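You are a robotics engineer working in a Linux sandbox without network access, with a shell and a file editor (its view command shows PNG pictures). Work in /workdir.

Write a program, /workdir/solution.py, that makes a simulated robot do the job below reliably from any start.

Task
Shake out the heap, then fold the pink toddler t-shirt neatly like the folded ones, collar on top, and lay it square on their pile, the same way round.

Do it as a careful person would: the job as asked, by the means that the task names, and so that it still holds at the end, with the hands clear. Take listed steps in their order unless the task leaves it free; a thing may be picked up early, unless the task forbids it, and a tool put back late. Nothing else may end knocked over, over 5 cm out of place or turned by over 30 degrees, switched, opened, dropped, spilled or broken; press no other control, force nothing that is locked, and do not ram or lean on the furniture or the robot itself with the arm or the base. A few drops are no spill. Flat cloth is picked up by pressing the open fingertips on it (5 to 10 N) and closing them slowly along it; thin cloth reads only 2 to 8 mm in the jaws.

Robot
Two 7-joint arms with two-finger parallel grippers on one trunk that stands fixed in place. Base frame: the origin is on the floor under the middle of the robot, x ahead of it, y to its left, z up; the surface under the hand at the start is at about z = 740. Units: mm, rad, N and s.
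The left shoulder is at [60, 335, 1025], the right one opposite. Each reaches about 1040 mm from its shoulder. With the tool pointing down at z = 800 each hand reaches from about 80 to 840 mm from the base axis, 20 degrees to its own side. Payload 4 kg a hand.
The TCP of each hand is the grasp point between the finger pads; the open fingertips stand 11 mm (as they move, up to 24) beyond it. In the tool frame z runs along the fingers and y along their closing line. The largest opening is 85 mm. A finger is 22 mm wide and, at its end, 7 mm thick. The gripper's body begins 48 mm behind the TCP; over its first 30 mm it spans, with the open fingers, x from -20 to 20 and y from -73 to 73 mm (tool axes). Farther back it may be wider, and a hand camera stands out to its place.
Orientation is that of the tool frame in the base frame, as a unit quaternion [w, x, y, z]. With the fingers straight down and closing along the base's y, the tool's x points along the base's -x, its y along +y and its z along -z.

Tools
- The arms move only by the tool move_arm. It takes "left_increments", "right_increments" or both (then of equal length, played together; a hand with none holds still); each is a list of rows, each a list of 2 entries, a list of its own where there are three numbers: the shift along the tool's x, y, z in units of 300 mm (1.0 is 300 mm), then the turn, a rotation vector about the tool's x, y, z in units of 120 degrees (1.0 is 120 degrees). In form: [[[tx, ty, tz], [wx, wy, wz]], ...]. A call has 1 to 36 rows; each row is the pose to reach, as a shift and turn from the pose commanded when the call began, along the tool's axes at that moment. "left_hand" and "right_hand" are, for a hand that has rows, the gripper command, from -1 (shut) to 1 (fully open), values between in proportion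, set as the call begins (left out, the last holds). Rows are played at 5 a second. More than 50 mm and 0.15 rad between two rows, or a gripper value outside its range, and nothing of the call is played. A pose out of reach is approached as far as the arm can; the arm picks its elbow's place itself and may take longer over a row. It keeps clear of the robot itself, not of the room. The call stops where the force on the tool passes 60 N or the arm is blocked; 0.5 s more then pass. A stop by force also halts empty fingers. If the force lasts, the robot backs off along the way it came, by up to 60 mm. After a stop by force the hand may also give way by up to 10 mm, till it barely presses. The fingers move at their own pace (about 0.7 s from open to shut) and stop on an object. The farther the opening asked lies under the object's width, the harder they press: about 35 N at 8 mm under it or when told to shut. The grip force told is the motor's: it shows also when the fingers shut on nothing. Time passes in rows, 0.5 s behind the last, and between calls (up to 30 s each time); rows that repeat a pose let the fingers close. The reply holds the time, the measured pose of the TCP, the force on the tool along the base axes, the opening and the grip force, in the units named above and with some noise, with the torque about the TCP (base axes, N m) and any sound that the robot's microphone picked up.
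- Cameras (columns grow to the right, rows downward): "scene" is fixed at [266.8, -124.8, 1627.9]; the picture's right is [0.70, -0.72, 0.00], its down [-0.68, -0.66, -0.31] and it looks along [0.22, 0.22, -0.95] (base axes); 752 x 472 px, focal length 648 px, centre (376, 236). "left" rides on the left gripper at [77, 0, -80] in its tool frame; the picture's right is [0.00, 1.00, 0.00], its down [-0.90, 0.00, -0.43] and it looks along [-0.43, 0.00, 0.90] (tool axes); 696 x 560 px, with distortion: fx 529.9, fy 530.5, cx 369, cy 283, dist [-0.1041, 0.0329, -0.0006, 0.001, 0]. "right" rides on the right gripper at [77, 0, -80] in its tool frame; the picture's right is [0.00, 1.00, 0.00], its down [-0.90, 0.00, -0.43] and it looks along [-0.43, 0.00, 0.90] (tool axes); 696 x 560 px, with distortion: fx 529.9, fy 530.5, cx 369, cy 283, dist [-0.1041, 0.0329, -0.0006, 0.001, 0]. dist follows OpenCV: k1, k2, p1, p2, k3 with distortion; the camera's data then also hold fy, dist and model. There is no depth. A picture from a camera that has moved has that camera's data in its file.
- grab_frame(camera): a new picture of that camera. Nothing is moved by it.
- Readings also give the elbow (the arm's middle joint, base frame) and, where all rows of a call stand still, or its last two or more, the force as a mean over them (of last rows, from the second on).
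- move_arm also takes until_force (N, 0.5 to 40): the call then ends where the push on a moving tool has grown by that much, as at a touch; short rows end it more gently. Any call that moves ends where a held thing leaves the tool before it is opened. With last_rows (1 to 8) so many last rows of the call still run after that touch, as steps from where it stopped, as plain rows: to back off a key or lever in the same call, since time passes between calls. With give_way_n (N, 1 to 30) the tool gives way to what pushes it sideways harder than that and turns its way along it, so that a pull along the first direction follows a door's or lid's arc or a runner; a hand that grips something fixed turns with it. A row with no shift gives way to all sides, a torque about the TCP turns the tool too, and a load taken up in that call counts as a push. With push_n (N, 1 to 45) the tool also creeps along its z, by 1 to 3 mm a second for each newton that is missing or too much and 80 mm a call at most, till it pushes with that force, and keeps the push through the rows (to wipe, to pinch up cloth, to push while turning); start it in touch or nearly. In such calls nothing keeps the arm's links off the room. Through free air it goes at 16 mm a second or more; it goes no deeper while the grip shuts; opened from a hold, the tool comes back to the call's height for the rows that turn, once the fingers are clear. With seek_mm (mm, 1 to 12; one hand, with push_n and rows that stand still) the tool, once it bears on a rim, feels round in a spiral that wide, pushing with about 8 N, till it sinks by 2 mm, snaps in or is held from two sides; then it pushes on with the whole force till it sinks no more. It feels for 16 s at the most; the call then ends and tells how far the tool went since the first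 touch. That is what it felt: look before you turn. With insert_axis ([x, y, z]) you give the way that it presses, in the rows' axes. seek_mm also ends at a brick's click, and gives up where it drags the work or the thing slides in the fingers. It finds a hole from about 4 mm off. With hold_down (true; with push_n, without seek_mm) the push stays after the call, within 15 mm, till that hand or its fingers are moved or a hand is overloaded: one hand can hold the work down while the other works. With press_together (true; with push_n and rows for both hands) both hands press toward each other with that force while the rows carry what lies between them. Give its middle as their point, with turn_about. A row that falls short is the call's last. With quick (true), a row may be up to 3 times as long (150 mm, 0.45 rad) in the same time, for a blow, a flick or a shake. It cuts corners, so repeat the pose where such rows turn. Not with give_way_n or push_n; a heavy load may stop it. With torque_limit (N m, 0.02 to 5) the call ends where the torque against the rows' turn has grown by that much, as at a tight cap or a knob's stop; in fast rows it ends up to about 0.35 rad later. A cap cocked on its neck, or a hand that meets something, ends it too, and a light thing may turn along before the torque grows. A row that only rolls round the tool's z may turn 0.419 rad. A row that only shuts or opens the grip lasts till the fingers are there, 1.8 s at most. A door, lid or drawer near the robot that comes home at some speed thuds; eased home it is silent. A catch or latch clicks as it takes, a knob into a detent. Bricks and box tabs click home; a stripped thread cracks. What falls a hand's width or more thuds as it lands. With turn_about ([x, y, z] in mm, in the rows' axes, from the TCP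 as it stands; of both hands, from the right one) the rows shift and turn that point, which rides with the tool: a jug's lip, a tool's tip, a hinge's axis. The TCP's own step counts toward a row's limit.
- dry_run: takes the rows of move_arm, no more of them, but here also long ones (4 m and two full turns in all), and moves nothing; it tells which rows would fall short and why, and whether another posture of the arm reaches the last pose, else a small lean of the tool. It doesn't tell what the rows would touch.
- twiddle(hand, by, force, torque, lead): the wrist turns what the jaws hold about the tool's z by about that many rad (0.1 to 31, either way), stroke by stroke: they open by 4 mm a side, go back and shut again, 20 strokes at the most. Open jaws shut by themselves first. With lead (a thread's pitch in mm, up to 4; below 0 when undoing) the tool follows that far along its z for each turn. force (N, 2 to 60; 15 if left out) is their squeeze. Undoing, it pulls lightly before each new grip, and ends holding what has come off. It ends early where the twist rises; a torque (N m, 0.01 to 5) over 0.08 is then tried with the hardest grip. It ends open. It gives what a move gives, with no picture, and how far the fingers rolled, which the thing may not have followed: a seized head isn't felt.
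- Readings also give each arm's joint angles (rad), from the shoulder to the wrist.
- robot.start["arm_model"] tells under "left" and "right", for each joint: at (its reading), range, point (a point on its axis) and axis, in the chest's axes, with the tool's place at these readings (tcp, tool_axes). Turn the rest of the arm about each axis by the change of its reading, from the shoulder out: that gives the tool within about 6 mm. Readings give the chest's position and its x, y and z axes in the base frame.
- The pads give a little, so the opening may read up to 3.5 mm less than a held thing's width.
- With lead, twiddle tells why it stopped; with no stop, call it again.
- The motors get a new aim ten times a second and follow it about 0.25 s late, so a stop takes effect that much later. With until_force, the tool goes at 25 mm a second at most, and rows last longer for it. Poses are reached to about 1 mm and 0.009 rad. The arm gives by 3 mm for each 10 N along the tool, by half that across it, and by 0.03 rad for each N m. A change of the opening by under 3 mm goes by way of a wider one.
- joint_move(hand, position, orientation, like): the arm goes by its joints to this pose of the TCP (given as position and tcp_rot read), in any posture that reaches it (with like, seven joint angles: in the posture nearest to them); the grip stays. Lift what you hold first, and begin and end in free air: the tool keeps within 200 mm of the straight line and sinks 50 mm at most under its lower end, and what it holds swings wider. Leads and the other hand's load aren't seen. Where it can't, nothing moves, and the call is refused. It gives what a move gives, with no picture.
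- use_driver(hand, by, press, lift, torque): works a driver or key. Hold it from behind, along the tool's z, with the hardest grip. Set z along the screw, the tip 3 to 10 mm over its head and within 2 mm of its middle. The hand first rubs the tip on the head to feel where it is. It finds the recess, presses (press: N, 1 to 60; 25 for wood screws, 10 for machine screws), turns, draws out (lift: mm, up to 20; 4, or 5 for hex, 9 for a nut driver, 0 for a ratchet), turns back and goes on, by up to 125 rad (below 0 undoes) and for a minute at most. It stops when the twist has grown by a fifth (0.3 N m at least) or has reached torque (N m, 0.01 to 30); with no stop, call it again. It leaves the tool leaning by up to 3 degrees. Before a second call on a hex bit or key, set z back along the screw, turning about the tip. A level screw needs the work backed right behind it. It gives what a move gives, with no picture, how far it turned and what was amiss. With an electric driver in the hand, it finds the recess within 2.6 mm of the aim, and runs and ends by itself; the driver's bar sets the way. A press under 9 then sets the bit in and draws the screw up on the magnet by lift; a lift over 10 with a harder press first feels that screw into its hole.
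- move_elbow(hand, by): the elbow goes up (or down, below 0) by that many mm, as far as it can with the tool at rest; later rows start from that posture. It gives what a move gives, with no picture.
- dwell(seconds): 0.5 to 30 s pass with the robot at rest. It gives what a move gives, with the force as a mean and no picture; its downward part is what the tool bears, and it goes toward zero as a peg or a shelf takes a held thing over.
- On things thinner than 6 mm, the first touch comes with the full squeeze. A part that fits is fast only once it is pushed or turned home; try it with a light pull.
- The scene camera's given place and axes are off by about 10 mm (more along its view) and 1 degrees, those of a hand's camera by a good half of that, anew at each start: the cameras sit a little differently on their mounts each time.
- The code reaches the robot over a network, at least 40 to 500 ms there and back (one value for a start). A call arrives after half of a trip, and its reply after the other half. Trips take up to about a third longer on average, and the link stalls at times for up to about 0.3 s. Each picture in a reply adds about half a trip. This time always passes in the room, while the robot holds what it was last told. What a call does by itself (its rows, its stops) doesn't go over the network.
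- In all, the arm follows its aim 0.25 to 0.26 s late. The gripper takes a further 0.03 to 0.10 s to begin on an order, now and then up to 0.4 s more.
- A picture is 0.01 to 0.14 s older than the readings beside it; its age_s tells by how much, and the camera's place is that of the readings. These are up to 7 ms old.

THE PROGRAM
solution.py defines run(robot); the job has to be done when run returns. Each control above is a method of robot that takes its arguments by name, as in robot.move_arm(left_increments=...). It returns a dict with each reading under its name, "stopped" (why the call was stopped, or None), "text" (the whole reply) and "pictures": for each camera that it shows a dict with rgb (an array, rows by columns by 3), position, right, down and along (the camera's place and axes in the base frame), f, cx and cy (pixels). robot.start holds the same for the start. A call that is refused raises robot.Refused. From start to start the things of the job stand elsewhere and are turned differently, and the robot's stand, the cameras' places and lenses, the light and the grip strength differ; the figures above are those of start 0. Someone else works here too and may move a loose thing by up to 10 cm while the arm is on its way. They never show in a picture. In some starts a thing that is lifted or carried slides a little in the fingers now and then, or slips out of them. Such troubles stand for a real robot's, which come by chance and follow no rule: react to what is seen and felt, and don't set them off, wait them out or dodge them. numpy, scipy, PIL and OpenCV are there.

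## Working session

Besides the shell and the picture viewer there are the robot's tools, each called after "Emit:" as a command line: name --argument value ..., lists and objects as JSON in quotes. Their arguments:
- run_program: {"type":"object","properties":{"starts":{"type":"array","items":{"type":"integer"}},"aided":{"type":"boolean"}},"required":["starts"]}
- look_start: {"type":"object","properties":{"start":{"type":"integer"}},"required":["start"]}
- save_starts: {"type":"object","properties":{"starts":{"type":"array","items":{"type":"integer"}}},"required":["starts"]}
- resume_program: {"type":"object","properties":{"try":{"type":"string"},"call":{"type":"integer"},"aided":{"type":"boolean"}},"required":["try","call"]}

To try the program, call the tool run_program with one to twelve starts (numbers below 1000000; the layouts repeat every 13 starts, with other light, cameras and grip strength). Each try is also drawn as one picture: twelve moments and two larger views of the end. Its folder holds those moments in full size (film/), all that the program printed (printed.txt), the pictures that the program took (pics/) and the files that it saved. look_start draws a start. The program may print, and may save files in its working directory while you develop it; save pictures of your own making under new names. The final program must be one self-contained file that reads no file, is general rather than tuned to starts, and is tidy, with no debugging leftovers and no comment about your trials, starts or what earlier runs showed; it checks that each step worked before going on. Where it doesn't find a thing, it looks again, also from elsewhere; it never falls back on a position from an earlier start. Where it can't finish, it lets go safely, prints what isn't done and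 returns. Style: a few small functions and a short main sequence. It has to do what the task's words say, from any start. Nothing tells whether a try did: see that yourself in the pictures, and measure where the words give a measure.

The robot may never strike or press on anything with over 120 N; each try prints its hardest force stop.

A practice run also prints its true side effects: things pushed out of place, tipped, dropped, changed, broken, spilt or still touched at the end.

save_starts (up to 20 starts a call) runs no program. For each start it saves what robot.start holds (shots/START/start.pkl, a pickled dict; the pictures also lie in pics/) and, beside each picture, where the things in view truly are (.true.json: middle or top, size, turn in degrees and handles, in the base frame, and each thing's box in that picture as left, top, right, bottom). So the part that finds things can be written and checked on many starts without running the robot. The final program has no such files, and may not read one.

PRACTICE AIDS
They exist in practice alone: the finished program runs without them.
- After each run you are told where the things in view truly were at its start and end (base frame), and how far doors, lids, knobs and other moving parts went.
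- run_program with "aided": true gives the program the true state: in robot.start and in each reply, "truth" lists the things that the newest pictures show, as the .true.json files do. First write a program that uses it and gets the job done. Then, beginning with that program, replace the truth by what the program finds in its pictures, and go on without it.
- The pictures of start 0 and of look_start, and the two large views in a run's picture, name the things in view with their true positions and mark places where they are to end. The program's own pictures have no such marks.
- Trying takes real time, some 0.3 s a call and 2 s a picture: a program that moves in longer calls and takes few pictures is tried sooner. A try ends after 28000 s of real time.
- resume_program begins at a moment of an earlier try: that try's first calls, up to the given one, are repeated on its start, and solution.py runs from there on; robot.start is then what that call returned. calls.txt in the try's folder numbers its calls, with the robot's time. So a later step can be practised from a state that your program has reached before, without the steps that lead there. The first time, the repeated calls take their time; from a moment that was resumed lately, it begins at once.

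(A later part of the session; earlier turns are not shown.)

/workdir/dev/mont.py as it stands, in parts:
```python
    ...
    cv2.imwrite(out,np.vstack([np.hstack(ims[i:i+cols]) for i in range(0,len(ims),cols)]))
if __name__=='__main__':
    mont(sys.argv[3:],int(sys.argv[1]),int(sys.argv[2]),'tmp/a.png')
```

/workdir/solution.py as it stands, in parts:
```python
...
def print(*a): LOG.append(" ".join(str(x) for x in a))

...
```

View /workdir/tmp/a.png

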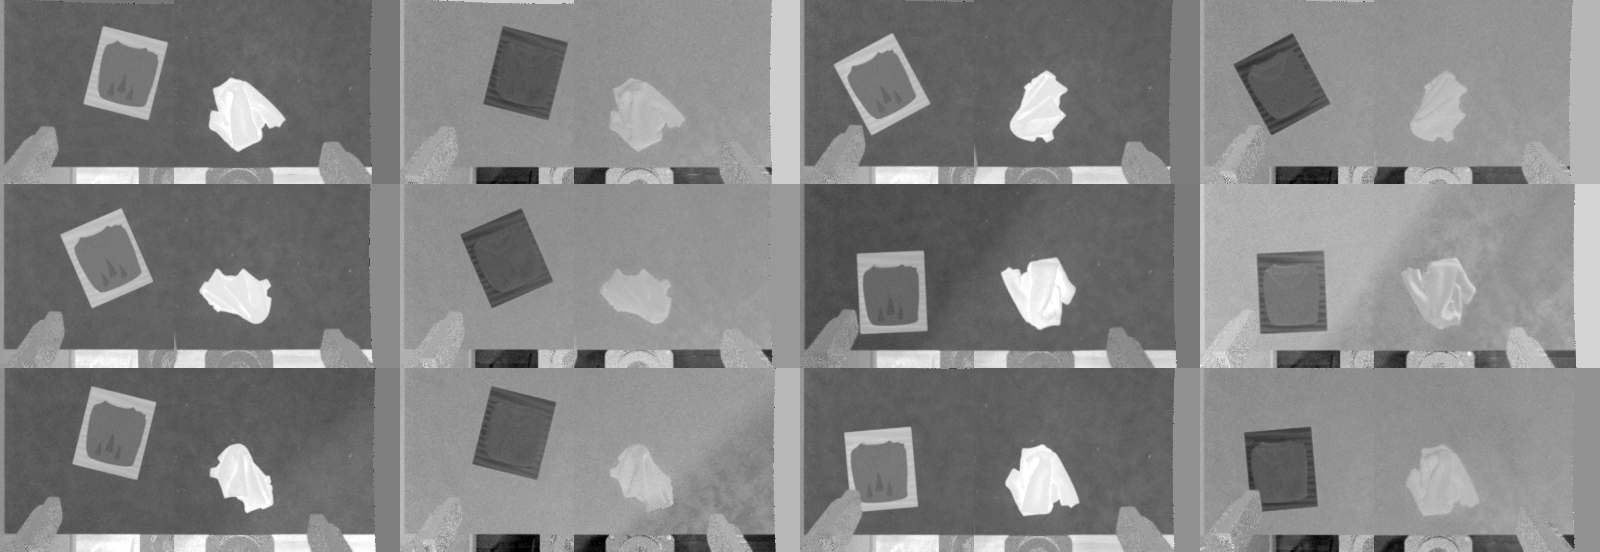

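```bash
cd /workdir; cat > dev/base.py <<'EOF'
import cv2
import numpy as np
from scipy import ndimage
from scipy.optimize import least_squares
from scipy.spatial.transform import Rotation

HANDS = ("left", "right")
SIDE = {"left": 1.0, "right": -1.0}
SHOULDER = {"left": np.array([60.0, 335.0, 1025.0]), "right": np.array([60.0, -335.0, 1025.0])}
WRIST_TO_TCP = 310.0
WRIST_REACH = 705.0
TABLE = 740.0
MAP_CORNER = np.array([1000.0, 700.0])
MAP_SHAPE = (720, 1300)


class Trouble(Exception):
    """A step cannot be finished."""


def unit(v):
    return np.asarray(v, float) / max(np.linalg.norm(v), 1e-9)


def heading(degrees):
    return np.array([np.cos(np.radians(degrees)), np.sin(np.radians(degrees))])


def bearing(v):
    return np.degrees(np.arctan2(v[1], v[0]))


def wrap(degrees, period=360.0):
    return (degrees + period / 2) % period - period / 2


def normal(v):
    return np.array([-v[1], v[0]])


# ---------------------------------------------------------------- arms
# A pose is [x, y, z, yaw, lean toward x, lean toward y] in mm and degrees.

def tool_axes(pose):
    lean = Rotation.from_rotvec([pose[5], -pose[4], 0], degrees=True)
    return (lean * Rotation.from_euler("z", pose[3], degrees=True)).as_matrix() @ np.diag([-1.0, 1.0, -1.0])


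def wrist_distance(hand, pose):
    return np.linalg.norm(pose[:3] - WRIST_TO_TCP * tool_axes(pose)[:, 2] - SHOULDER[hand])


def reachable(hand, xy, z, yaw, lean=(0.0, 0.0), toward=None):
    """The pose at that place, leaning on as little as the arm's reach demands."""
    pose = np.array([xy[0], xy[1], z, yaw, lean[0], lean[1]], float)
    away = unit(pose[:2] - SHOULDER[hand][:2])
    if toward is not None:
        away = toward * np.sign(toward @ away)
    while wrist_distance(hand, pose) > WRIST_REACH and np.linalg.norm(pose[4:]) < 65:
        pose[4:] += away
    return pose


def fingertip(opening):
    """How far the fingertips stand beyond the TCP at this opening."""
    return 24 - 57.15 * (0.9956 - np.sqrt(1 - (opening / 114.3 - 0.094) ** 2))


class Arms:
    """Moves both hands through poses in the base frame."""

    def __init__(self, robot):
        self.robot = robot
        self.pose = {hand: np.array([0, 0, 0, SIDE[hand] * 150.0, 0, 0]) for hand in HANDS}
        self.read(robot.start)

    def read(self, reply):
        self.reply = reply
        for hand in HANDS:
            w, x, y, z = reply[hand + "_tcp_rot"]
            axes = Rotation.from_quat([x, y, z, w]).as_matrix()
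            pose = self.pose[hand]
            pose[:3] = reply[hand + "_position"]
            if Rotation.from_matrix(axes.T @ tool_axes(pose)).magnitude() > 0.03:
                pose[4:] = unit(axes[:2, 2]) * np.degrees(np.arccos(np.clip(-axes[2, 2], -1, 1)))
                upright = Rotation.from_rotvec([-pose[5], pose[4], 0], degrees=True).apply(-axes[:, 0])
                pose[3] += wrap(bearing(upright) - pose[3])

    def width(self, hand):
        return self.reply[hand + "_gripper_width"]

    def play(self, rows, opening=None, **options):
        count = max(len(r) for r in rows.values())
        for first in range(0, count, 36):
            arguments = dict(options)
            goal = {}
            for hand, poses in rows.items():
                poses = (poses + poses[-1:] * count)[first:min(first + 36, count)]
                here, axes = self.pose[hand][:3], tool_axes(self.pose[hand])
                arguments[hand + "_increments"] = [
                    [((p[:3] - here) @ axes / 300).tolist(),
                     (Rotation.from_matrix(axes.T @ tool_axes(p)).as_rotvec(degrees=True) / 120).tolist()]
                    for p in poses]
                if opening is not None:
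                    arguments[hand + "_hand"] = opening / 42.5 - 1
                goal[hand] = poses[-1]
            reply = self.robot.move_arm(**arguments)
            self.pose.update({hand: pose.copy() for hand, pose in goal.items()})
            self.read(reply)
            if reply["stopped"]:
                return False
        return True

    def move(self, paths, step=45.0, rest=0, opening=None, **options):
        """Lead the hands together along straight lines through their lists of poses."""
        turn = 16.0 if options.get("quick") else 7.5
        rows = {hand: [self.pose[hand].copy()] for hand in paths}
        for leg in range(max(len(p) for p in paths.values())):
            change = {h: np.array(p[min(leg, len(p) - 1)], float) - rows[h][-1] for h, p in paths.items()}
            count = int(max(max(np.linalg.norm(c[:3]) / step, np.linalg.norm(c[3:]) / turn)
                            for c in change.values())) + 1
            for hand, c in change.items():
                start = rows[hand][-1]
                rows[hand] += [start + c * k / count for k in range(1, count + 1)]
        return self.play({h: r[1:] + r[-1:] * rest for h, r in rows.items()}, opening, **options)

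    def stay(self, hands, rows=1, opening=None, **options):
        return self.play({hand: [self.pose[hand].copy()] * rows for hand in hands}, opening, **options)

    def shifted(self, hand, x=0.0, y=0.0, z=0.0):
        return self.pose[hand] + [x, y, z, 0, 0, 0]


# ---------------------------------------------------------------- camera
# A map is a view from straight above at 1 mm a pixel; its rows run along -x, its columns along -y.

def to_base(rows_columns):
    return MAP_CORNER - rows_columns


def points_of(mask):
    return to_base(np.argwhere(mask))


def outline(mask):
    contours, _ = cv2.findContours(mask.astype(np.uint8), cv2.RETR_EXTERNAL, cv2.CHAIN_APPROX_NONE)
    return to_base(max(contours, key=len)[:, 0, ::-1])


def largest_patch(mask):
    labels, count = ndimage.label(mask)
    return labels == 1 + np.argmax(np.bincount(labels.ravel())[1:]) if count else mask


def disc(radius):
    return cv2.getStructuringElement(cv2.MORPH_ELLIPSE, (2 * radius + 1, 2 * radius + 1))


def opened(mask, radius):
    return cv2.morphologyEx(mask.astype(np.uint8), cv2.MORPH_OPEN, disc(radius)) > 0


def camera_of(picture, mount):
    """Place, axes and lens of a hand camera; mount is its shift, turn and focal error."""
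    axes = np.array([picture["right"], picture["down"], picture["along"]], float).T
    zoom = 1 + mount[6]
    lens = np.array([[picture["f"] * zoom, 0, picture["cx"]], [0, picture["fy"] * zoom, picture["cy"]], [0, 0, 1]])
    return picture["position"] + axes @ mount[:3], axes @ Rotation.from_rotvec(mount[3:6]).as_matrix(), lens


def project(picture, mount, points):
    place, axes, lens = camera_of(picture, mount)
    k1, k2, p1, p2, k3 = picture["dist"]
    local = (points - place) @ axes
    x, y = (np.clip(local[..., i] / np.maximum(local[..., 2], 1), -1.2, 1.2) for i in (0, 1))
    r = x * x + y * y
    radial = 1 + r * (k1 + r * (k2 + r * k3))
    return np.stack([lens[0, 0] * (x * radial + 2 * p1 * x * y + p2 * (r + 2 * x * x)) + lens[0, 2],
                     lens[1, 1] * (y * radial + p1 * (r + 2 * y * y) + 2 * p2 * x * y) + lens[1, 2]], -1)


def rays(picture, mount, pixels):
    place, axes, lens = camera_of(picture, mount)
    flat = cv2.undistortPoints(pixels.reshape(-1, 1, 2).astype(float), lens, np.array(picture["dist"], float))[:, 0]
    return place, np.c_[flat, np.ones(len(flat))] @ axes.T


class Map:
    """One picture laid out on a level plane, with its colours measured against the table's."""

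    def __init__(self, picture, mount, z):
        grid = np.dstack([to_base(np.dstack(np.indices(MAP_SHAPE))), np.full(MAP_SHAPE, z)])
        self.pixels = project(picture, mount, grid).astype(np.float32)
        self.rgb = cv2.remap(picture["rgb"], self.pixels, None, cv2.INTER_CUBIC)
        size = np.array(picture["rgb"].shape[1::-1])
        self.seen = np.all((self.pixels > 2) & (self.pixels < size - 3), axis=2)
        light = np.log(cv2.GaussianBlur(self.rgb, (0, 0), 1.2).astype(np.float32) + 4)
        red, blue = light[..., 0] - light[..., 1], light[..., 2] - light[..., 1]
        table = self.seen & (red < np.median(red[self.seen]) + 0.02)
        self.red, self.blue = red - np.median(red[table]), blue - np.median(blue[table])
        self.grey = np.log(self.rgb.mean(axis=2, dtype=np.float32) + 4)

    def shirt(self):
        pink = self.seen & (self.red + self.blue > 0.21) & (self.red > 0.17)
        pink = cv2.morphologyEx(opened(pink, 2).astype(np.uint8), cv2.MORPH_CLOSE, disc(2)) > 0
        return ndimage.binary_fill_holes(largest_patch(pink))


def features(picture):
    view = Map(picture, np.zeros(7), TABLE + 20)
    relief = np.clip(128 + 600 * (view.grey - cv2.GaussianBlur(view.grey, (0, 0), 15)), 0, 255).astype(np.uint8)
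    usable = cv2.erode((view.seen & (view.rgb.max(axis=2) > 45)).astype(np.uint8), disc(7))
    keys, descriptors = cv2.SIFT_create(1500, contrastThreshold=0.02).detectAndCompute(relief, usable)
    spots = np.array([k.pt[::-1] for k in keys])
    return spots, descriptors, project(picture, np.zeros(7), np.c_[to_base(spots), np.full(len(spots), TABLE + 20)])


def match(first, second):
    near = (np.linalg.norm(first[0][:, None] - second[0], axis=2) < 60).astype(np.uint8)
    pairs = np.array([(m[0].queryIdx, m[0].trainIdx) for m in cv2.BFMatcher().knnMatch(first[1], second[1], 2, near)
                      if len(m) == 2 and m[0].distance < 0.6 * m[1].distance], int).reshape(-1, 2)
    return first[2][pairs[:, 0]], second[2][pairs[:, 1]]


def calibrate(pictures):
    """The camera's mounting error that makes the rays to the same spots meet, and how many do."""
    found = [features(p) for p in pictures]
    links = [(pictures[i], pictures[j], *match(found[i], found[j])) for i in range(len(found)) for j in range(i)]
    spread = np.array([6, 6, 6, 0.012, 0.012, 0.012, 0.01])

    def gaps(mount):
        result = [np.zeros(0)]
        for one, other, pixels, other_pixels in links:
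            if len(pixels) > 3:
                (a, along_a), (b, along_b) = rays(one, mount, pixels), rays(other, mount, other_pixels)
                across = np.cross(along_a, along_b)
                result.append(across @ (a - b) / np.linalg.norm(across, axis=1))
        return np.concatenate(result)

    mount = np.zeros(7)
    for scale in (5, 1, 0.4):
        mount = least_squares(lambda m: np.r_[gaps(m), 0.4 * m / spread], mount,
                              loss="cauchy", f_scale=scale, x_scale=spread).x
    return mount, int(np.sum(np.abs(gaps(mount)) < 0.7))
EOF
cat > dev/log.py <<'EOF'


# ---- development logging
import time as _time, pickle as _pickle, traceback as _tb, sys as _sys
_LOG = []
_T0 = _time.time()
def log(*a):
    _LOG.append(" ".join(str(x) for x in a))
    open("log.txt", "w").write("\n".join(_LOG) + "\n")
def truth_of(r):
    for t in r.get("truth", []) or []:
        if "pink" in t["name"]:
            return t
class Spy:
    def __init__(self, robot):
        self.r = robot; self.start = robot.start; self.Refused = robot.Refused; self.n = 0; self.truth = truth_of(robot.start); self.shots = 0
    def __getattr__(self, name):
        f = getattr(self.r, name)
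        def call(**kw):
            r = f(**kw); self.n += 1
            fr = _sys._getframe(1); names = []
            while fr and len(names) < 6:
                if fr.f_code.co_name not in ("play", "move", "stay", "<module>", "call"): names.append(fr.f_code.co_name)
                fr = fr.f_back
            self.truth = truth_of(r) or self.truth
            if name == "grab_frame":
                self.shots += 1
                p = dict(r["pictures"][kw["camera"]])
                _pickle.dump(dict(pic=p, truth=r.get("truth"), where=names), open("shot%02d.pkl" % self.shots, "wb"))
                log("#%d %s shot%02d" % (self.n, "<".join(names[:3]), self.shots), self.truth and (self.truth["lies_open"], self.truth["own_corners"], self.truth["neck"], self.truth["top_z"]))
            elif "time" in r:
                s = "#%d %s t=%.1f r=%.0f" % (self.n, "<".join(names[:2]), r["time"], _time.time() - _T0)
                for h in HANDS:
                    if h + "_increments" in kw or kw.get("hand") == h:
                        s += " | %s %s F%s w%.1f e%.0f" % (h[0], np.round(r[h + "_position"]).astype(int).tolist(), np.round(r[h + "_force"], 1).tolist(), r[h + "_gripper_width"], r[h + "_elbow"][1])
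                extra = [l for l in r["text"].split("\n") if not l.startswith(("time", "left_", "right_", "chest", "left joints allow", "right joints allow", "truth", "stops so far"))]
                log(s, " ; ".join(extra)[:260])
            return r
        return call
_run = run
def run(robot):
    try:
        _run(Spy(robot))
    except Exception:
        log(_tb.format_exc()); print(_tb.format_exc()[-600:])
EOF
cat > dev/e4.py <<'EOF'


OVERVIEW = np.array([510, -30, 1230, 180, 25, 0.0])
PARK = {"left": np.array([520, 330, 1050, 180, 0, 0.0]), "right": np.array([500, -480, 1000, -180, 0, 0.0])}
SURVEY = [np.array([580, 290, 1080, 90, 0, -10.0]), np.array([540, 330, 1150, 180, 25, 0.0]), np.array([540, 180, 1100, 260, 0, 15.0]), OVERVIEW]
YAW_RANGE = (25, 300)


def snap(arms):
    return arms.robot.grab_frame(camera="left")["pictures"]["left"]


def survey(arms):
    pictures = [arms.robot.start["pictures"]["left"]]
    for pose in SURVEY:
        arms.move({"left": [pose], "right": [PARK["right"]]}, step=90, quick=True, rest=1)
        pictures.append(snap(arms))
    mount, n = calibrate(pictures)
    log("mount", np.round(mount, 4).tolist(), n)
    _pickle.dump(mount, open("mount.pkl", "wb"))
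    return mount, pictures[-1]


def look(arms, mount):
    up = {h: arms.shifted(h, z=max(0, 880 - arms.pose[h][2])) for h in HANDS}
    arms.move({"left": [up["left"], OVERVIEW], "right": [up["right"], PARK["right"]]}, step=90, quick=True, rest=1)
    arms.stay(HANDS, opening=85) if arms.width("left") < 80 else None
    return Map(snap(arms), mount, TABLE + 6)


def hand_spheres(pose):
    local = np.array([[0, 0, 0], [0, 35, -50], [0, -35, -50], [77, 0, -90], [0, 0, -120], [45, 0, -160], [0, 0, -200], [0, 0, -300.0]])
    return pose[:3] + local @ tool_axes(pose).T, np.array([25, 30, 30, 28, 45, 45, 48, 50.0])


def clearance(a, b):
    (p, r), (q, s) = hand_spheres(a), hand_spheres(b)
    return np.min(np.linalg.norm(p[:, None] - q, axis=2) - r[:, None] - s)


def grip_poses(arms, spots, turn, z):
    """spots: hand -> (xy, closing direction)"""
    options = {}
    for hand, (xy, closing) in spots.items():
        options[hand] = []
        for k in range(-4, 4):
            yaw = bearing(closing) + 90 + 180 * k
            over = max(max(YAW_RANGE[0] - SIDE[hand] * y, SIDE[hand] * y - YAW_RANGE[1]) for y in (yaw, yaw + turn))
            if over < 45:
                cost = 20 * max(over, 0) + abs(SIDE[hand] * yaw - 180) * 0.2
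                options[hand].append((cost, reachable(hand, xy, z, yaw, toward=normal(closing))))
    if len(spots) == 1:
        return {h: min(o, key=lambda c: c[0])[1] for h, o in options.items()}
    best = min(((a[0] + b[0] + 10 * max(0, 40 - clearance(a[1], b[1])), a[1], b[1]) for a in options["left"] for b in options["right"]), key=lambda c: c[0])
    log("clearance", round(clearance(best[1], best[2])), np.round(best[1]), np.round(best[2]))
    return {"left": best[1], "right": best[2]}


def pinch(arms, spots, turn=0.0, opening=40, push=6):
    tips = grip_poses(arms, spots, turn, TABLE + fingertip(opening))
    paths = {}
    for hand, pose in tips.items():
        pose[:3] = np.r_[spots[hand][0], TABLE] - fingertip(opening) * tool_axes(pose)[:, 2] + [0, 0, 7 + 11 * np.sin(np.radians(np.linalg.norm(pose[4:])))]
        paths[hand] = [reachable(hand, pose[:2], 900, pose[3], pose[4:])]
    if "left" not in spots:
        arms.move({"left": [PARK["left"]]}, step=90, quick=True)
    elif "right" in spots:
        arms.move({"left": [reachable("left", paths["left"][0][:2] + [0, 60], 1000, tips["left"][3])], "right": [reachable("right", paths["right"][0][:2] - [0, 160], 950, tips["right"][3])]}, step=90, quick=True, opening=opening)
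    arms.move(paths, step=90, quick=True, opening=opening)
    arms.move({h: [p] for h, p in tips.items()}, step=35)
    arms.stay(spots, 3, push_n=push)
    arms.stay(spots, opening=0, push_n=push)
    return all(arms.width(h) > 1.5 for h in spots)


def shake(arms, hands, stroke=70, times=2):
    arms.play({h: [arms.shifted(h, z=-stroke), arms.shifted(h)] * times + [arms.shifted(h)] for h in hands}, quick=True)


def let_go(arms, hands, opening=40):
    arms.stay(hands, opening=opening)


def corner_spot(mask, tip, inset=16):
    pts = points_of(mask)
    inward = unit(pts[np.linalg.norm(pts - tip, axis=1) < 45].mean(0) - tip)
    return tip + inset * inward, inward


def hang_by_one(arms, mask, tip):
    xy, inward = corner_spot(mask, tip)
    if not pinch(arms, {"right": (xy, normal(inward))}):
        let_go(arms, ["right"]); return False
    yaw = arms.pose["right"][3]
    arms.move({"right": [reachable("right", xy, 900, yaw), reachable("right", (560, 60), 1190, yaw)]})
    shake(arms, ["right"])
    arms.move({"right": [reachable("right", (540, 120), 1150, yaw), reachable("right", (540, -290), 775, yaw)]})
    let_go(arms, ["right"])
    return True


def hang_by_two(arms, mask, tips, mode):
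    tips = sorted(tips, key=lambda p: -p[1])
    chord = unit(tips[0] - tips[1])
    turn = wrap(90 - bearing(chord))
    spots = {}
    for h, tip in zip(HANDS, tips):
        xy, inward = corner_spot(mask, tip)
        spots[h] = (xy, normal(inward) if mode == 0 else normal(chord))
    if not pinch(arms, spots, turn):
        let_go(arms, HANDS); return False
    span = np.linalg.norm(spots["left"][0] - spots["right"][0])
    mid = (spots["left"][0] + spots["right"][0]) / 2
    yaw = {h: arms.pose[h][3] for h in HANDS}
    def pair(centre, z, span, t=1.0):
        d = heading(90 - turn * (1 - t))
        return {h: reachable(h, np.array(centre) + SIDE[h] * d * span / 2, z, yaw[h] + turn * t) for h in HANDS}
    def through(*stations, **kw):
        return arms.move({h: [s[h] for s in stations] for h in HANDS}, **kw)
    span -= 10
    through(pair(mid, 850, span, 0), pair((mid + [580, -40]) / 2, 1000, span, 0.4), pair((580, -40), 1140, span))
    through(pair((580, -40), 1140, 460), until_force=3, step=5)
    span = arms.pose["left"][1] - arms.pose["right"][1] - 8
    log("span", span)
    through(pair((580, -40), 1140, span))
    shake(arms, HANDS)
    through(pair((790, -40), 1100, span), pair((400, -40), 772, span))
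    let_go(arms, HANDS)
    return True


def sharpest(mask):
    c = outline(mask)
    fill = cv2.filter2D(mask.astype(np.float32), -1, disc(35) / disc(35).sum())
    rc = (MAP_CORNER - c).astype(int)
    return c[np.argmin(fill[rc[:, 0], rc[:, 1]])]


def run(robot):
    arms = Arms(robot)
    mount, picture = survey(arms)
    mode = int(robot.start["left_position"][0]) % 2
    log("mode", mode)
    mask = Map(picture, mount, TABLE + 6).shirt()
    hang_by_one(arms, mask, sharpest(mask))
    mask = look(arms, mount).shirt()
    c = outline(mask)
    d = np.linalg.norm(c[::3, None] - c[::3], axis=2)
    i, j = np.unravel_index(d.argmax(), d.shape)
    hang_by_two(arms, mask, [c[3 * i], c[3 * j]], mode)
    for k in range(2):
        ends = [arms.pose[h][:2].copy() for h in HANDS]
        mask = look(arms, mount).shirt()
        c = outline(mask)
        A = c[np.argmax(c @ [-0.7, 0.7] - 1.0 * np.linalg.norm(c - ends[0], axis=1))]
        B = c[np.argmax(c @ [-0.7, -0.7] - 1.0 * np.linalg.norm(c - ends[1], axis=1))]
        C = c[np.argmax(c[:, 0])]
        other = A if np.linalg.norm(C - A) > np.linalg.norm(C - B) else B
        hang_by_two(arms, mask, [C, other], mode)
    look(arms, mount)
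EOF
cat dev/base.py dev/e4.py dev/log.py > solution.py; python3 - <<'EOF'
import pickle,time,sys
exec(open('dev/base.py').read())
D=pickle.load(open('runs/005_start8/views.pkl','rb')); V=[v['pic'] for v in D['views']]
t=time.time(); m,n=calibrate(V); print(np.round(m,4),n,time.time()-t)
t=time.time(); M=Map(V[-1],m,746); s=M.shirt(); print(s.sum(),points_of(s).mean(0),time.time()-t)
for i in range(13): print(i,int(pickle.load(open(f'shots/{i}/start.pkl','rb'))['left_position'][0])%2,end='; ')
EOF
```

```text
[ 5.3106e+00 -5.1480e-01 -6.5637e+00  5.9000e-03  4.0000e-03 -7.3000e-03
 -1.3000e-03] 500 3.550755262374878
30463 [528.27646653 -19.23497357] 0.20845389366149902
0 1; 1 0; 2 0; 3 0; 4 1; 5 0; 6 0; 7 1; 8 0; 9 1; 10 0; 11 0; 12 0; 
```

```bash
cd /workdir; python3 - <<'EOF'
s=open('dev/e4.py').read()
s=s.replace('''    arms.move({"left": [up["left"], OVERVIEW], "right": [up["right"], PARK["right"]]}, step=90, quick=True, rest=1)
    arms.stay(HANDS, opening=85) if arms.width("left") < 80 else None
''','''    arms.move({h: [up[h]] for h in HANDS}, step=60, quick=True)
    arms.move({"left": [OVERVIEW], "right": [PARK["right"]]}, step=90, quick=True, rest=1, opening=85)
''')
open('dev/e4.py','w').write(s)
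EOF
cat dev/base.py dev/e4.py dev/log.py > solution.py; python3 -c "import ast;ast.parse(open('solution.py').read())"
```

```text
(no output)
```

Emit:
run_program --starts '[0,1,2,3,4,5,6,7,8,9,10,11]' --aided true

```text
start 0: the program ran to its end; ended at 141 s after 62 calls; force stops 0; side effects: none; picture: runs/006_start0/film.png
truly, at the start (base frame, mm): pink toddler t-shirt middle [502.0, -29.0, 759.0], its own corners (two of the hem, then the upper outer ends) [[484.0, -30.0, 741.0], [522.0, 65.0, 749.0], [499.0, 11.0, 750.0], [483.0, -128.0, 741.0]], the middle of its top edge [607.0, 26.0, 742.0], 32% lying open; folded toddler t-shirt middle [628.0, 321.0, 776.0], turned -103.0 degrees; folded toddler t-shirt middle [637.0, 315.0, 756.0], turned -106.0 degrees; shirt board middle [635.0, 325.0, 743.0], turned -104.0 degrees
truly, at the end (base frame, mm): pink toddler t-shirt middle [450.0, -17.0, 747.0], its own corners (two of the hem, then the upper outer ends) [[462.0, 14.0, 742.0], [378.0, 182.0, 746.0], [617.0, 78.0, 748.0], [344.0, -148.0, 736.0]], the middle of its top edge [544.0, -121.0, 742.0], 65% lying open

start 1: the program ran to its end; ended at 110 s after 57 calls; force stops 0; side effects: none; picture: runs/006_start1/film.png
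truly, at the start (base frame, mm): pink toddler t-shirt middle [514.0, -7.0, 761.0], its own corners (two of the hem, then the upper outer ends) [[596.0, -28.0, 743.0], [587.0, 50.0, 743.0], [515.0, 74.0, 741.0], [511.0, -87.0, 741.0]], the middle of its top edge [487.0, 37.0, 741.0], 25% lying open; folded toddler t-shirt middle [625.0, 374.0, 776.0], turned -65.0 degrees
truly, at the end (base frame, mm): pink toddler t-shirt middle [446.0, -33.0, 750.0], its own corners (two of the hem, then the upper outer ends) [[415.0, -201.0, 745.0], [586.0, -153.0, 742.0], [416.0, -101.0, 741.0], [494.0, 42.0, 742.0]], the middle of its top edge [355.0, 94.0, 753.0], 52% lying open

start 2: the program ran to its end; ended at 148 s after 62 calls; force stops 0; side effects: none; picture: runs/006_start2/film.png
truly, at the start (base frame, mm): pink toddler t-shirt middle [527.0, -32.0, 761.0], its own corners (two of the hem, then the upper outer ends) [[443.0, -15.0, 743.0], [456.0, -92.0, 743.0], [529.0, -113.0, 741.0], [527.0, 48.0, 741.0]], the middle of its top edge [555.0, -76.0, 741.0], 25% lying open; folded toddler t-shirt middle [627.0, 361.0, 776.0], turned -57.0 degrees; folded toddler t-shirt middle [631.0, 369.0, 756.0], turned -60.0 degrees; shirt board middle [629.0, 368.0, 743.0], turned -59.0 degrees
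truly, at the end (base frame, mm): pink toddler t-shirt middle [446.0, -27.0, 747.0], its own corners (two of the hem, then the upper outer ends) [[526.0, -49.0, 755.0], [385.0, -235.0, 746.0], [595.0, -125.0, 746.0], [400.0, 169.0, 762.0]], the middle of its top edge [515.0, 74.0, 742.0], 56% lying open

start 3: the program ran to its end; ended at 130 s after 62 calls; force stops 0; side effects: none; picture: runs/006_start3/film.png
truly, at the start (base frame, mm): pink toddler t-shirt middle [500.0, -21.0, 759.0], its own corners (two of the hem, then the upper outer ends) [[483.0, -15.0, 741.0], [554.0, 57.0, 749.0], [513.0, 17.0, 750.0], [445.0, -105.0, 741.0]], the middle of its top edge [618.0, -11.0, 742.0], 32% lying open; folded toddler t-shirt middle [537.0, 327.0, 776.0], turned -62.0 degrees; folded toddler t-shirt middle [541.0, 337.0, 756.0], turned -64.0 degrees; shirt board middle [539.0, 334.0, 743.0], turned -63.0 degrees
truly, at the end (base frame, mm): pink toddler t-shirt middle [447.0, -74.0, 748.0], its own corners (two of the hem, then the upper outer ends) [[525.0, -47.0, 753.0], [379.0, 125.0, 744.0], [600.0, 29.0, 747.0], [390.0, -247.0, 756.0]], the middle of its top edge [485.0, -129.0, 742.0], 49% lying open

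start 4: the program ran to its end; ended at 142 s after 62 calls; force stops 0; side effects: none; picture: runs/006_start4/film.png
truly, at the start (base frame, mm): pink toddler t-shirt middle [518.0, -34.0, 761.0], its own corners (two of the hem, then the upper outer ends) [[461.0, 29.0, 743.0], [426.0, -41.0, 743.0], [472.0, -101.0, 741.0], [565.0, 31.0, 741.0]], the middle of its top edge [516.0, -86.0, 741.0], 25% lying open; folded toddler t-shirt middle [651.0, 356.0, 776.0], turned -103.0 degrees; folded toddler t-shirt middle [659.0, 350.0, 756.0], turned -105.0 degrees; shirt board middle [657.0, 360.0, 743.0], turned -104.0 degrees
truly, at the end (base frame, mm): pink toddler t-shirt middle [462.0, -61.0, 746.0], its own corners (two of the hem, then the upper outer ends) [[517.0, -92.0, 756.0], [419.0, -269.0, 763.0], [627.0, -141.0, 748.0], [381.0, 136.0, 763.0]], the middle of its top edge [541.0, 50.0, 742.0], 64% lying open

start 5: the program ran to its end; ended at 148 s after 62 calls; force stops 0; side effects: none; picture: runs/006_start5/film.png
truly, at the start (base frame, mm): pink toddler t-shirt middle [530.0, -29.0, 761.0], its own corners (two of the hem, then the upper outer ends) [[445.0, -37.0, 743.0], [479.0, -107.0, 743.0], [555.0, -107.0, 741.0], [507.0, 47.0, 741.0]], the middle of its top edge [570.0, -63.0, 741.0], 24% lying open; folded toddler t-shirt middle [552.0, 305.0, 776.0], turned -70.0 degrees; folded toddler t-shirt middle [559.0, 317.0, 756.0], turned -72.0 degrees; shirt board middle [555.0, 311.0, 743.0], turned -71.0 degrees
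truly, at the end (base frame, mm): pink toddler t-shirt middle [445.0, -65.0, 747.0], its own corners (two of the hem, then the upper outer ends) [[533.0, -85.0, 751.0], [411.0, -269.0, 753.0], [605.0, -139.0, 745.0], [405.0, 119.0, 752.0]], the middle of its top edge [500.0, 52.0, 742.0], 56% lying open

start 6: the program ran to its end; ended at 142 s after 62 calls; force stops 0; side effects: none; picture: runs/006_start6/film.png
truly, at the start (base frame, mm): pink toddler t-shirt middle [528.0, -38.0, 759.0], its own corners (two of the hem, then the upper outer ends) [[528.0, -57.0, 741.0], [436.0, -12.0, 749.0], [488.0, -38.0, 750.0], [625.0, -64.0, 741.0]], the middle of its top edge [480.0, 70.0, 742.0], 32% lying open; folded toddler t-shirt middle [660.0, 306.0, 776.0], turned -70.0 degrees; folded toddler t-shirt middle [666.0, 318.0, 756.0], turned -73.0 degrees; shirt board middle [663.0, 313.0, 743.0], turned -71.0 degrees
truly, at the end (base frame, mm): pink toddler t-shirt middle [438.0, -64.0, 746.0], its own corners (two of the hem, then the upper outer ends) [[562.0, -196.0, 747.0], [602.0, 50.0, 742.0], [395.0, 144.0, 750.0], [364.0, -243.0, 746.0]], the middle of its top edge [451.0, -61.0, 746.0], 63% lying open

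start 7: the program ran to its end; ended at 127 s after 62 calls; force stops 0; side effects: none; picture: runs/006_start7/film.png
truly, at the start (base frame, mm): pink toddler t-shirt middle [533.0, -14.0, 761.0], its own corners (two of the hem, then the upper outer ends) [[507.0, -95.0, 743.0], [584.0, -91.0, 743.0], [614.0, -21.0, 741.0], [453.0, -5.0, 741.0]], the middle of its top edge [579.0, 9.0, 741.0], 24% lying open; folded toddler t-shirt middle [598.0, 450.0, 776.0], turned -61.0 degrees; folded toddler t-shirt middle [602.0, 460.0, 756.0], turned -63.0 degrees; shirt board middle [600.0, 457.0, 743.0], turned -62.0 degrees
truly, at the end (base frame, mm): pink toddler t-shirt middle [449.0, -63.0, 746.0], its own corners (two of the hem, then the upper outer ends) [[370.0, 144.0, 753.0], [517.0, -31.0, 750.0], [394.0, -264.0, 763.0], [597.0, 51.0, 745.0]], the middle of its top edge [537.0, -155.0, 742.0], 60% lying open

start 8: the program ran to its end; ended at 123 s after 62 calls; force stops 0; side effects: none; picture: runs/006_start8/film.png
truly, at the start (base frame, mm): pink toddler t-shirt middle [540.0, -17.0, 759.0], its own corners (two of the hem, then the upper outer ends) [[558.0, -22.0, 741.0], [491.0, -99.0, 749.0], [529.0, -56.0, 750.0], [590.0, 70.0, 741.0]], the middle of its top edge [423.0, -35.0, 742.0], 32% lying open; folded toddler t-shirt middle [522.0, 421.0, 776.0], turned -86.0 degrees; folded toddler t-shirt middle [532.0, 427.0, 756.0], turned -89.0 degrees
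truly, at the end (base frame, mm): pink toddler t-shirt middle [457.0, -55.0, 746.0], its own corners (two of the hem, then the upper outer ends) [[607.0, -169.0, 749.0], [606.0, 84.0, 749.0], [403.0, 138.0, 744.0], [400.0, -210.0, 770.0]], the middle of its top edge [453.0, -67.0, 746.0], 68% lying open

start 9: the program ran to its end; ended at 148 s after 62 calls; force stops 0; side effects: none; picture: runs/006_start9/film.png
truly, at the start (base frame, mm): pink toddler t-shirt middle [506.0, -22.0, 761.0], its own corners (two of the hem, then the upper outer ends) [[552.0, 50.0, 743.0], [476.0, 66.0, 743.0], [430.0, 5.0, 741.0], [581.0, -51.0, 741.0]], the middle of its top edge [455.0, -33.0, 741.0], 25% lying open; folded toddler t-shirt middle [524.0, 349.0, 776.0], turned -69.0 degrees; folded toddler t-shirt middle [531.0, 361.0, 756.0], turned -71.0 degrees; shirt board middle [528.0, 356.0, 743.0], turned -70.0 degrees
truly, at the end (base frame, mm): pink toddler t-shirt middle [455.0, -18.0, 747.0], its own corners (two of the hem, then the upper outer ends) [[530.0, -42.0, 749.0], [395.0, -224.0, 748.0], [611.0, -121.0, 745.0], [397.0, 186.0, 752.0]], the middle of its top edge [527.0, 81.0, 742.0], 57% lying open

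start 10: the program ran to its end; ended at 140 s after 62 calls; force stops 0; side effects: none; picture: runs/006_start10/film.png
truly, at the start (base frame, mm): pink toddler t-shirt middle [500.0, -22.0, 759.0], its own corners (two of the hem, then the upper outer ends) [[483.0, -16.0, 741.0], [552.0, 59.0, 749.0], [512.0, 17.0, 750.0], [447.0, -108.0, 741.0]], the middle of its top edge [618.0, -8.0, 742.0], 32% lying open; folded toddler t-shirt middle [544.0, 453.0, 776.0], turned -84.0 degrees; folded toddler t-shirt middle [554.0, 460.0, 756.0], turned -86.0 degrees; shirt board middle [549.0, 458.0, 743.0], turned -85.0 degrees
truly, at the end (base frame, mm): pink toddler t-shirt middle [439.0, -20.0, 750.0], its own corners (two of the hem, then the upper outer ends) [[513.0, -23.0, 743.0], [397.0, 167.0, 742.0], [593.0, 78.0, 751.0], [355.0, -191.0, 764.0]], the middle of its top edge [484.0, -75.0, 742.0], 49% lying open

start 11: the program ran to its end; ended at 149 s after 62 calls; force stops 0; side effects: none; picture: runs/006_start11/film.png
truly, at the start (base frame, mm): pink toddler t-shirt middle [510.0, -29.0, 761.0], its own corners (two of the hem, then the upper outer ends) [[507.0, 56.0, 743.0], [435.0, 25.0, 743.0], [431.0, -51.0, 741.0], [588.0, -11.0, 741.0]], the middle of its top edge [474.0, -67.0, 741.0], 25% lying open; folded toddler t-shirt middle [570.0, 342.0, 776.0], turned -63.0 degrees; folded toddler t-shirt middle [575.0, 353.0, 756.0], turned -66.0 degrees; shirt board middle [572.0, 349.0, 743.0], turned -64.0 degrees
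truly, at the end (base frame, mm): pink toddler t-shirt middle [436.0, -79.0, 746.0], its own corners (two of the hem, then the upper outer ends) [[533.0, -94.0, 746.0], [394.0, -272.0, 744.0], [567.0, -176.0, 748.0], [372.0, 125.0, 752.0]], the middle of its top edge [510.0, 23.0, 742.0], 56% lying open
```

```bash
cd /workdir; ls runs | tail -3; cut -c1-250 runs/006_start0/log.txt
```

```text
006_start7
006_start8
006_start9
#1 survey<run t=3.4 r=4 | l [581, 291, 1080] F[0.6, 0.1, -0.4] w85.1 e382 | r [500, -481, 1000] F[-0.1, 1.3, -0.1] w85.2 e-381 
#2 snap<survey<run shot01 (0.32, [[484.0, -30.0, 741.0], [522.0, 65.0, 749.0], [499.0, 11.0, 750.0], [483.0, -128.0, 741.0]], [607.0, 26.0, 742.0], 799.0)
#3 survey<run t=6.3 r=8 | l [540, 329, 1151] F[-0.4, -0.2, -0.5] w85.1 e331 | r [501, -479, 1000] F[0.3, 0.1, -0.2] w85.2 e-380 
#4 snap<survey<run shot02 (0.32, [[484.0, -30.0, 741.0], [522.0, 65.0, 749.0], [499.0, 11.0, 750.0], [483.0, -128.0, 741.0]], [607.0, 26.0, 742.0], 799.0)
#5 survey<run t=10.2 r=12 | l [538, 181, 1100] F[0.6, -0.1, 0.9] w85.1 e135 | r [500, -480, 1000] F[0.2, -1.2, -0.8] w85.2 e-382 
#6 snap<survey<run shot03 (0.32, [[484.0, -30.0, 741.0], [522.0, 65.0, 749.0], [499.0, 11.0, 750.0], [483.0, -128.0, 741.0]], [607.0, 26.0, 742.0], 799.0)
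#7 survey<run t=12.9 r=16 | l [510, -31, 1230] F[0.0, 0.0, -0.2] w85.1 e149 | r [500, -480, 1000] F[-0.4, 0.0, -0.3] w85.2 e-382 
#8 snap<survey<run shot04 (0.32, [[484.0, -30.0, 741.0], [522.0, 65.0, 749.0], [499.0, 11.0, 750.0], [483.0, -128.0, 741.0]], [607.0, 26.0, 742.0], 799.0)
mount [0.27, 2.4787, 6.4118, -0.0059, 0.0016, 0.0006, -0.0024] 1607
mode 1
#9 pinch<hang_by_one t=20.7 r=37 | l [522, 328, 1049] F[-0.5, -1.2, -0.4] w85.1 e254 
#10 pinch<hang_by_one t=23.5 r=40 | r [495, -140, 899] F[0.7, -0.1, 0.1] w40.4 e-294 
#11 pinch<hang_by_one t=25.8 r=47 | r [493, -136, 770] F[-0.3, -0.7, 0.6] w40.4 e-262 
#12 pinch<hang_by_one t=27.2 r=55 | r [494, -136, 764] F[-0.4, -0.7, 3.4] w40.4 e-263 
#13 pinch<hang_by_one t=29.4 r=76 | r [495, -136, 766] F[0.9, 0.6, 4.4] w3.9 e-260 
#14 hang_by_one<run t=33.1 r=119 | r [558, 60, 1185] F[-0.3, 0.0, -0.6] w3.9 e-216 
#15 shake<hang_by_one t=35.4 r=145 | r [558, 59, 1185] F[0.0, 0.1, 0.0] w3.9 e-211 
#16 hang_by_one<run t=39.4 r=199 | r [540, -290, 775] F[-0.7, -1.2, 0.8] w3.9 e-344 
#17 let_go<hang_by_one t=40.8 r=210 | r [540, -290, 774] F[-0.4, 0.0, 0.1] w40.1 e-344 
#18 look<run t=42.7 r=215 | l [522, 329, 1049] F[0.2, 0.7, 0.1] w85.1 e256 | r [539, -290, 882] F[0.3, -0.9, 0.0] w40.1 e-348 
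#19 look<run t=45.6 r=218 | l [512, -29, 1230] F[0.0, 0.0, 0.2] w85.1 e147 | r [501, -479, 1000] F[0.9, 0.9, 1.0] w85.2 e-369 
#20 snap<look<run shot05 (0.41, [[532.0, -90.0, 741.0], [560.0, 87.0, 753.0], [559.0, 70.0, 749.0], [532.0, -284.0, 750.0]], [592.0, -95.0, 742.0], 785.0)
clearance 216 [559.  71. 762. 266.   0.   0.] [ 534. -293.  762.  -94.    0.    0.]
#21 pinch<hang_by_two t=49.1 r=223 | l [556, 130, 1000] F[-1.0, 0.3, 0.2] w39.8 e134 | r [533, -454, 950] F[-0.6, 0.6, 1.1] w40.0 e-464 
#22 pinch<hang_by_two t=50.3 r=224 | l [559, 73, 899] F[-0.4, 0.0, 0.6] w39.8 e92 | r [534, -291, 900] F[0.6, -0.5, -0.3] w40.0 e-395 
#23 pinch<hang_by_two t=52.6 r=235 | l [559, 70, 770] F[-1.0, -0.1, 0.4] w39.8 e63 | r [535, -293, 770] F[0.0, -0.2, -0.2] w40.0 e-391 
#24 pinch<hang_by_two t=54.0 r=246 | l [559, 69, 765] F[-1.4, 0.5, 3.6] w39.8 e62 | r [536, -293, 762] F[-0.5, 0.0, 0.7] w40.3 e-393 
#25 pinch<hang_by_two t=56.3 r=272 | l [560, 69, 766] F[-0.6, -0.7, 5.3] w4.4 e64 | r [536, -293, 764] F[0.5, 0.9, 4.3] w3.6 e-395 
#26 through<hang_by_two t=59.9 r=312 | l [579, 140, 1136] F[-1.1, -0.3, -0.3] w3.9 e172 | r [580, -219, 1137] F[0.0, 1.4, 1.1] w3.6 e-339 
#27 through<hang_by_two t=62.3 r=340 | l [579, 166, 1138] F[0.0, -2.4, 0.7] w3.9 e181 | r [579, -247, 1139] F[0.3, 2.5, 0.3] w3.6 e-352 stopped in row 8 (left hand): the force on the tool changed by as much as was asked; the commanded pose now lies o
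span 405.3
#28 through<hang_by_two t=63.3 r=351 | l [581, 163, 1140] F[0.3, -1.7, -0.4] w3.9 e180 | r [581, -243, 1139] F[0.0, 2.1, 0.0] w3.6 e-349 
#29 shake<hang_by_two t=65.5 r=375 | l [580, 162, 1141] F[0.5, -1.6, -0.6] w3.9 e181 | r [579, -242, 1141] F[0.7, 1.0, -0.3] w3.6 e-326 
#30 through<hang_by_two t=69.7 r=422 | l [401, 164, 772] F[-0.1, -2.2, -0.3] w3.9 e112 | r [401, -243, 770] F[-0.5, 2.8, 0.1] w3.6 e-315 
#31 let_go<hang_by_two t=71.5 r=441 | l [402, 164, 773] F[-0.2, 0.0, -0.6] w39.9 e109 | r [402, -243, 771] F[0.4, -1.5, 0.2] w40.3 e-317 
#32 look<run t=72.6 r=449 | l [401, 164, 880] F[-0.2, 0.2, 0.0] w39.9 e146 | r [402, -242, 880] F[1.3, 0.7, 0.2] w40.3 e-342 
#33 look<run t=75.2 r=451 | l [510, -32, 1230] F[-0.1, -0.1, -0.9] w85.2 e147 | r [500, -481, 999] F[0.8, 0.0, 0.6] w85.1 e-384 
#34 snap<look<run shot06 (0.34, [[489.0, -21.0, 742.0], [396.0, 184.0, 755.0], [397.0, 168.0, 748.0], [391.0, -213.0, 748.0]], [480.0, -30.0, 753.0], 783.0)
clearance 93 [473.  11. 762. 248.   0.   0.] [ 389. -215.  762. -112.    0.    0.]
#35 pinch<hang_by_two t=77.8 r=454 | l [475, 71, 1001] F[-0.5, -0.4, 0.3] w40.4 e132 | r [389, -376, 951] F[0.1, -0.8, 0.1] w39.7 e-360 
#36 pinch<hang_by_two t=79.3 r=456 | l [473, 10, 901] F[0.1, -0.2, -0.3] w40.4 e74 | r [390, -217, 900] F[0.9, 0.6, 0.1] w39.7 e-327 
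#37 pinch<hang_by_two t=80.9 r=460 | l [473, 11, 768] F[0.4, 0.4, -0.5] w40.4 e38 | r [388, -213, 769] F[0.2, 0.3, 0.2] w39.7 e-288 
#38 pinch<hang_by_two t=82.3 r=473 | l [473, 11, 766] F[0.4, 1.0, 5.3] w40.8 e41 | r [388, -213, 763] F[-0.1, -1.2, 0.4] w39.7 e-286 
#39 pinch<hang_by_two t=88.1 r=544 | l [473, 10, 768] F[-1.8, 1.1, 5.6] w4.2 e43 | r [389, -213, 764] F[-1.2, 0.1, 4.8] w3.5 e-285 
#40 through<hang_by_two t=91.0 r=577 | l [580, 77, 1137] F[-0.5, -0.8, -1.2] w3.8 e152 | r [580, -155, 1137] F[-0.5, 0.3, -0.4] w3.5 e-290 
#41 through<hang_by_two t=93.0 r=594 | l [579, 97, 1138] F[0.0, -1.4, 0.1] w3.8 e158 | r [580, -177, 1138] F[-0.1, 2.3, -0.1] w3.5 e-300 stopped in row 7 (left hand): the force on the tool changed by as much as was asked; the commanded pose now lies 
span 265.9
#42 through<hang_by_two t=94.0 r=601 | l [581, 94, 1140] F[0.2, -1.9, -0.5] w3.8 e158 | r [580, -173, 1139] F[0.4, 1.1, -0.5] w3.5 e-298 
#43 shake<hang_by_two t=97.1 r=623 | l [582, 94, 1140] F[0.3, -2.3, -0.8] w3.8 e163 | r [580, -173, 1138] F[0.3, 1.8, 0.6] w3.5 e-300 
#44 through<hang_by_two t=101.3 r=656 | l [395, 95, 773] F[1.0, -1.9, 1.2] w3.8 e86 | r [398, -174, 774] F[0.4, 1.8, 0.5] w3.5 e-278 
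#45 let_go<hang_by_two t=102.6 r=668 | l [396, 96, 774] F[0.7, 0.1, -0.6] w40.7 e90 | r [400, -175, 774] F[0.9, -0.2, 0.0] w40.8 e-280 
#46 look<run t=104.0 r=676 | l [397, 95, 881] F[0.0, 0.4, 0.8] w40.7 e131 | r [400, -174, 879] F[0.0, 0.3, -0.4] w40.8 e-318 
#47 look<run t=107.1 r=678 | l [512, -32, 1226] F[-0.4, -1.2, -0.6] w85.5 e156 | r [500, -478, 1000] F[0.3, -0.4, 0.2] w85.6 e-390 
#48 snap<look<run shot07 (0.54, [[419.0, 84.0, 749.0], [609.0, 105.0, 755.0], [523.0, 190.0, 743.0], [391.0, -152.0, 748.0]], [392.0, 60.0, 755.0], 766.0)
clearance 182 [610.  84. 762. 226.   0.   0.] [ 379. -152.  762. -134.    0.    0.]
#49 pinch<hang_by_two t=109.4 r=682 | l [609, 146, 1003] F[-0.2, 0.6, 0.3] w40.1 e174 | r [378, -312, 950] F[-0.1, -0.1, 0.3] w40.0 e-344 
#50 pinch<hang_by_two t=111.7 r=684 | l [610, 85, 899] F[0.2, -0.6, -0.1] w40.1 e126 | r [380, -155, 901] F[0.3, 0.1, -0.7] w40.0 e-300 
#51 pinch<hang_by_two t=114.0 r=694 | l [609, 84, 769] F[0.3, -0.3, -0.4] w40.1 e104 | r [378, -152, 770] F[-0.2, -0.2, 0.6] w40.0 e-246 
#52 pinch<hang_by_two t=115.4 r=704 | l [609, 85, 764] F[-0.7, 0.2, 3.5] w40.4 e105 | r [379, -152, 765] F[-1.6, -1.6, 6.6] w40.5 e-245 
#53 pinch<hang_by_two t=121.3 r=758 | l [610, 84, 765] F[-0.7, -0.4, 6.8] w3.0 e106 | r [379, -151, 767] F[-0.4, 1.1, 4.1] w4.0 e-250 
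#54 through<hang_by_two t=124.3 r=783 | l [582, 118, 1137] F[-0.2, -0.6, -0.6] w3.0 e171 | r [580, -200, 1138] F[0.2, 0.4, -0.3] w4.0 e-315 
#55 through<hang_by_two t=127.7 r=808 | l [580, 168, 1139] F[0.8, -3.2, -0.6] w3.0 e192 | r [580, -248, 1140] F[-0.4, 3.5, 0.2] w4.0 e-344 stopped in row 13 (left hand): the force on the tool changed by as much as was asked; the commanded pose now li
span 409.0
#56 through<hang_by_two t=128.7 r=814 | l [580, 165, 1141] F[-0.1, -2.5, -0.6] w3.0 e189 | r [581, -245, 1140] F[0.7, 1.7, 1.3] w4.0 e-341 
#57 shake<hang_by_two t=130.8 r=830 | l [580, 164, 1140] F[0.5, -2.3, -0.6] w3.0 e193 | r [580, -244, 1139] F[-0.7, 1.0, -0.8] w4.0 e-322 
#58 through<hang_by_two t=135.1 r=854 | l [397, 168, 773] F[0.3, -2.8, 0.1] w3.0 e138 | r [399, -245, 773] F[-0.3, 1.9, 1.3] w3.3 e-310 
#59 let_go<hang_by_two t=136.5 r=860 | l [399, 168, 773] F[0.3, -0.5, 0.4] w40.7 e137 | r [400, -246, 773] F[0.6, 0.9, 0.6] w39.4 e-312 
#60 look<run t=137.8 r=863 | l [399, 167, 881] F[-0.7, 0.3, 0.2] w40.7 e176 | r [400, -246, 882] F[-0.3, 0.0, 0.3] w39.4 e-339 
#61 look<run t=140.2 r=865 | l [511, -32, 1228] F[0.5, -0.4, 0.4] w85.3 e158 | r [500, -480, 1000] F[-0.3, 0.5, -0.4] w84.4 e-381 
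#62 snap<look<run shot08 (0.65, [[462.0, 14.0, 742.0], [378.0, 182.0, 746.0], [617.0, 78.0, 748.0], [344.0, -148.0, 736.0]], [544.0, -121.0, 742.0], 767.0)
```

```bash
cd /workdir; cat > dev/show.py <<'EOF'
import sys,glob,pickle
exec(open('/workdir/dev/base.py').read())
def load(run,s,k,z=746):
    d=f'/workdir/runs/{run}_start{s}/'
    D=pickle.load(open(d+'shot%02d.pkl'%k,'rb')); m=pickle.load(open(d+'mount.pkl','rb'))
    return Map(D['pic'],m,z),D
def px(p): return (int(round(MAP_CORNER[1]-p[1])),int(round(MAP_CORNER[0]-p[0])))
def truth(D):
    for t in D['truth'] or []:
        if 'pink' in t['name']: return t
def tile(run,s,k,size=330,mark=True,draw=None,w=520,h=430,z=746):
    try: M,D=load(run,s,k,z)
    except FileNotFoundError: return np.zeros((int(size*h/w),size,3),'u1')
    im=M.rgb[:,:,::-1].copy(); t=truth(D); mask=M.shirt()
    if t and mark:
        for p,c in zip(t['own_corners']+[t['neck']],[(255,0,0),(255,200,0),(0,200,0),(0,255,255),(0,0,255)]): cv2.circle(im,px(p),7,c,2)
    if draw: draw(im,M,D)
    P=points_of(mask) if mask.any() else np.array([[550.,0]]); cx,cy=px((P.min(0)+P.max(0))/2)
    im=cv2.getRectSubPix(im,(w,h),(cx,cy)); im=cv2.resize(im,(size,int(size*h/w)),interpolation=cv2.INTER_AREA if size<w else cv2.INTER_CUBIC)
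    cv2.putText(im,f'{s}:{k} {mask.sum()/100:.0f} '+(str(t['lies_open']) if t else ''),(3,14),0,.45,(0,255,255),1)
    return im
def sheet(tiles,cols,out='/workdir/tmp/a.png'):
    while len(tiles)%cols: tiles.append(tiles[0]*0)
    cv2.imwrite(out,np.vstack([np.hstack(tiles[i:i+cols]) for i in range(0,len(tiles),cols)]))
if __name__=='__main__':
    run=sys.argv[1]; ss=sys.argv[2].split(','); ks=[int(k) for k in sys.argv[3].split(',')]; size=int(sys.argv[4]); cols=int(sys.argv[5])
    sheet([tile(run,s,k,size) for s in ss for k in ks],cols)
EOF
python3 dev/show.py 006 0,1,2,3,4,5,6,7,8,9,10,11 5,6,7,8 245 8; grep -h "^mode" runs/006_start{0,1,2,3,4,5,6,7,8,9,10,11}/log.txt | tr '\n' ' '
```

```text
mode 1 mode 0 mode 0 mode 0 mode 1 mode 0 mode 0 mode 1 mode 0 mode 1 mode 0 mode 0 
```

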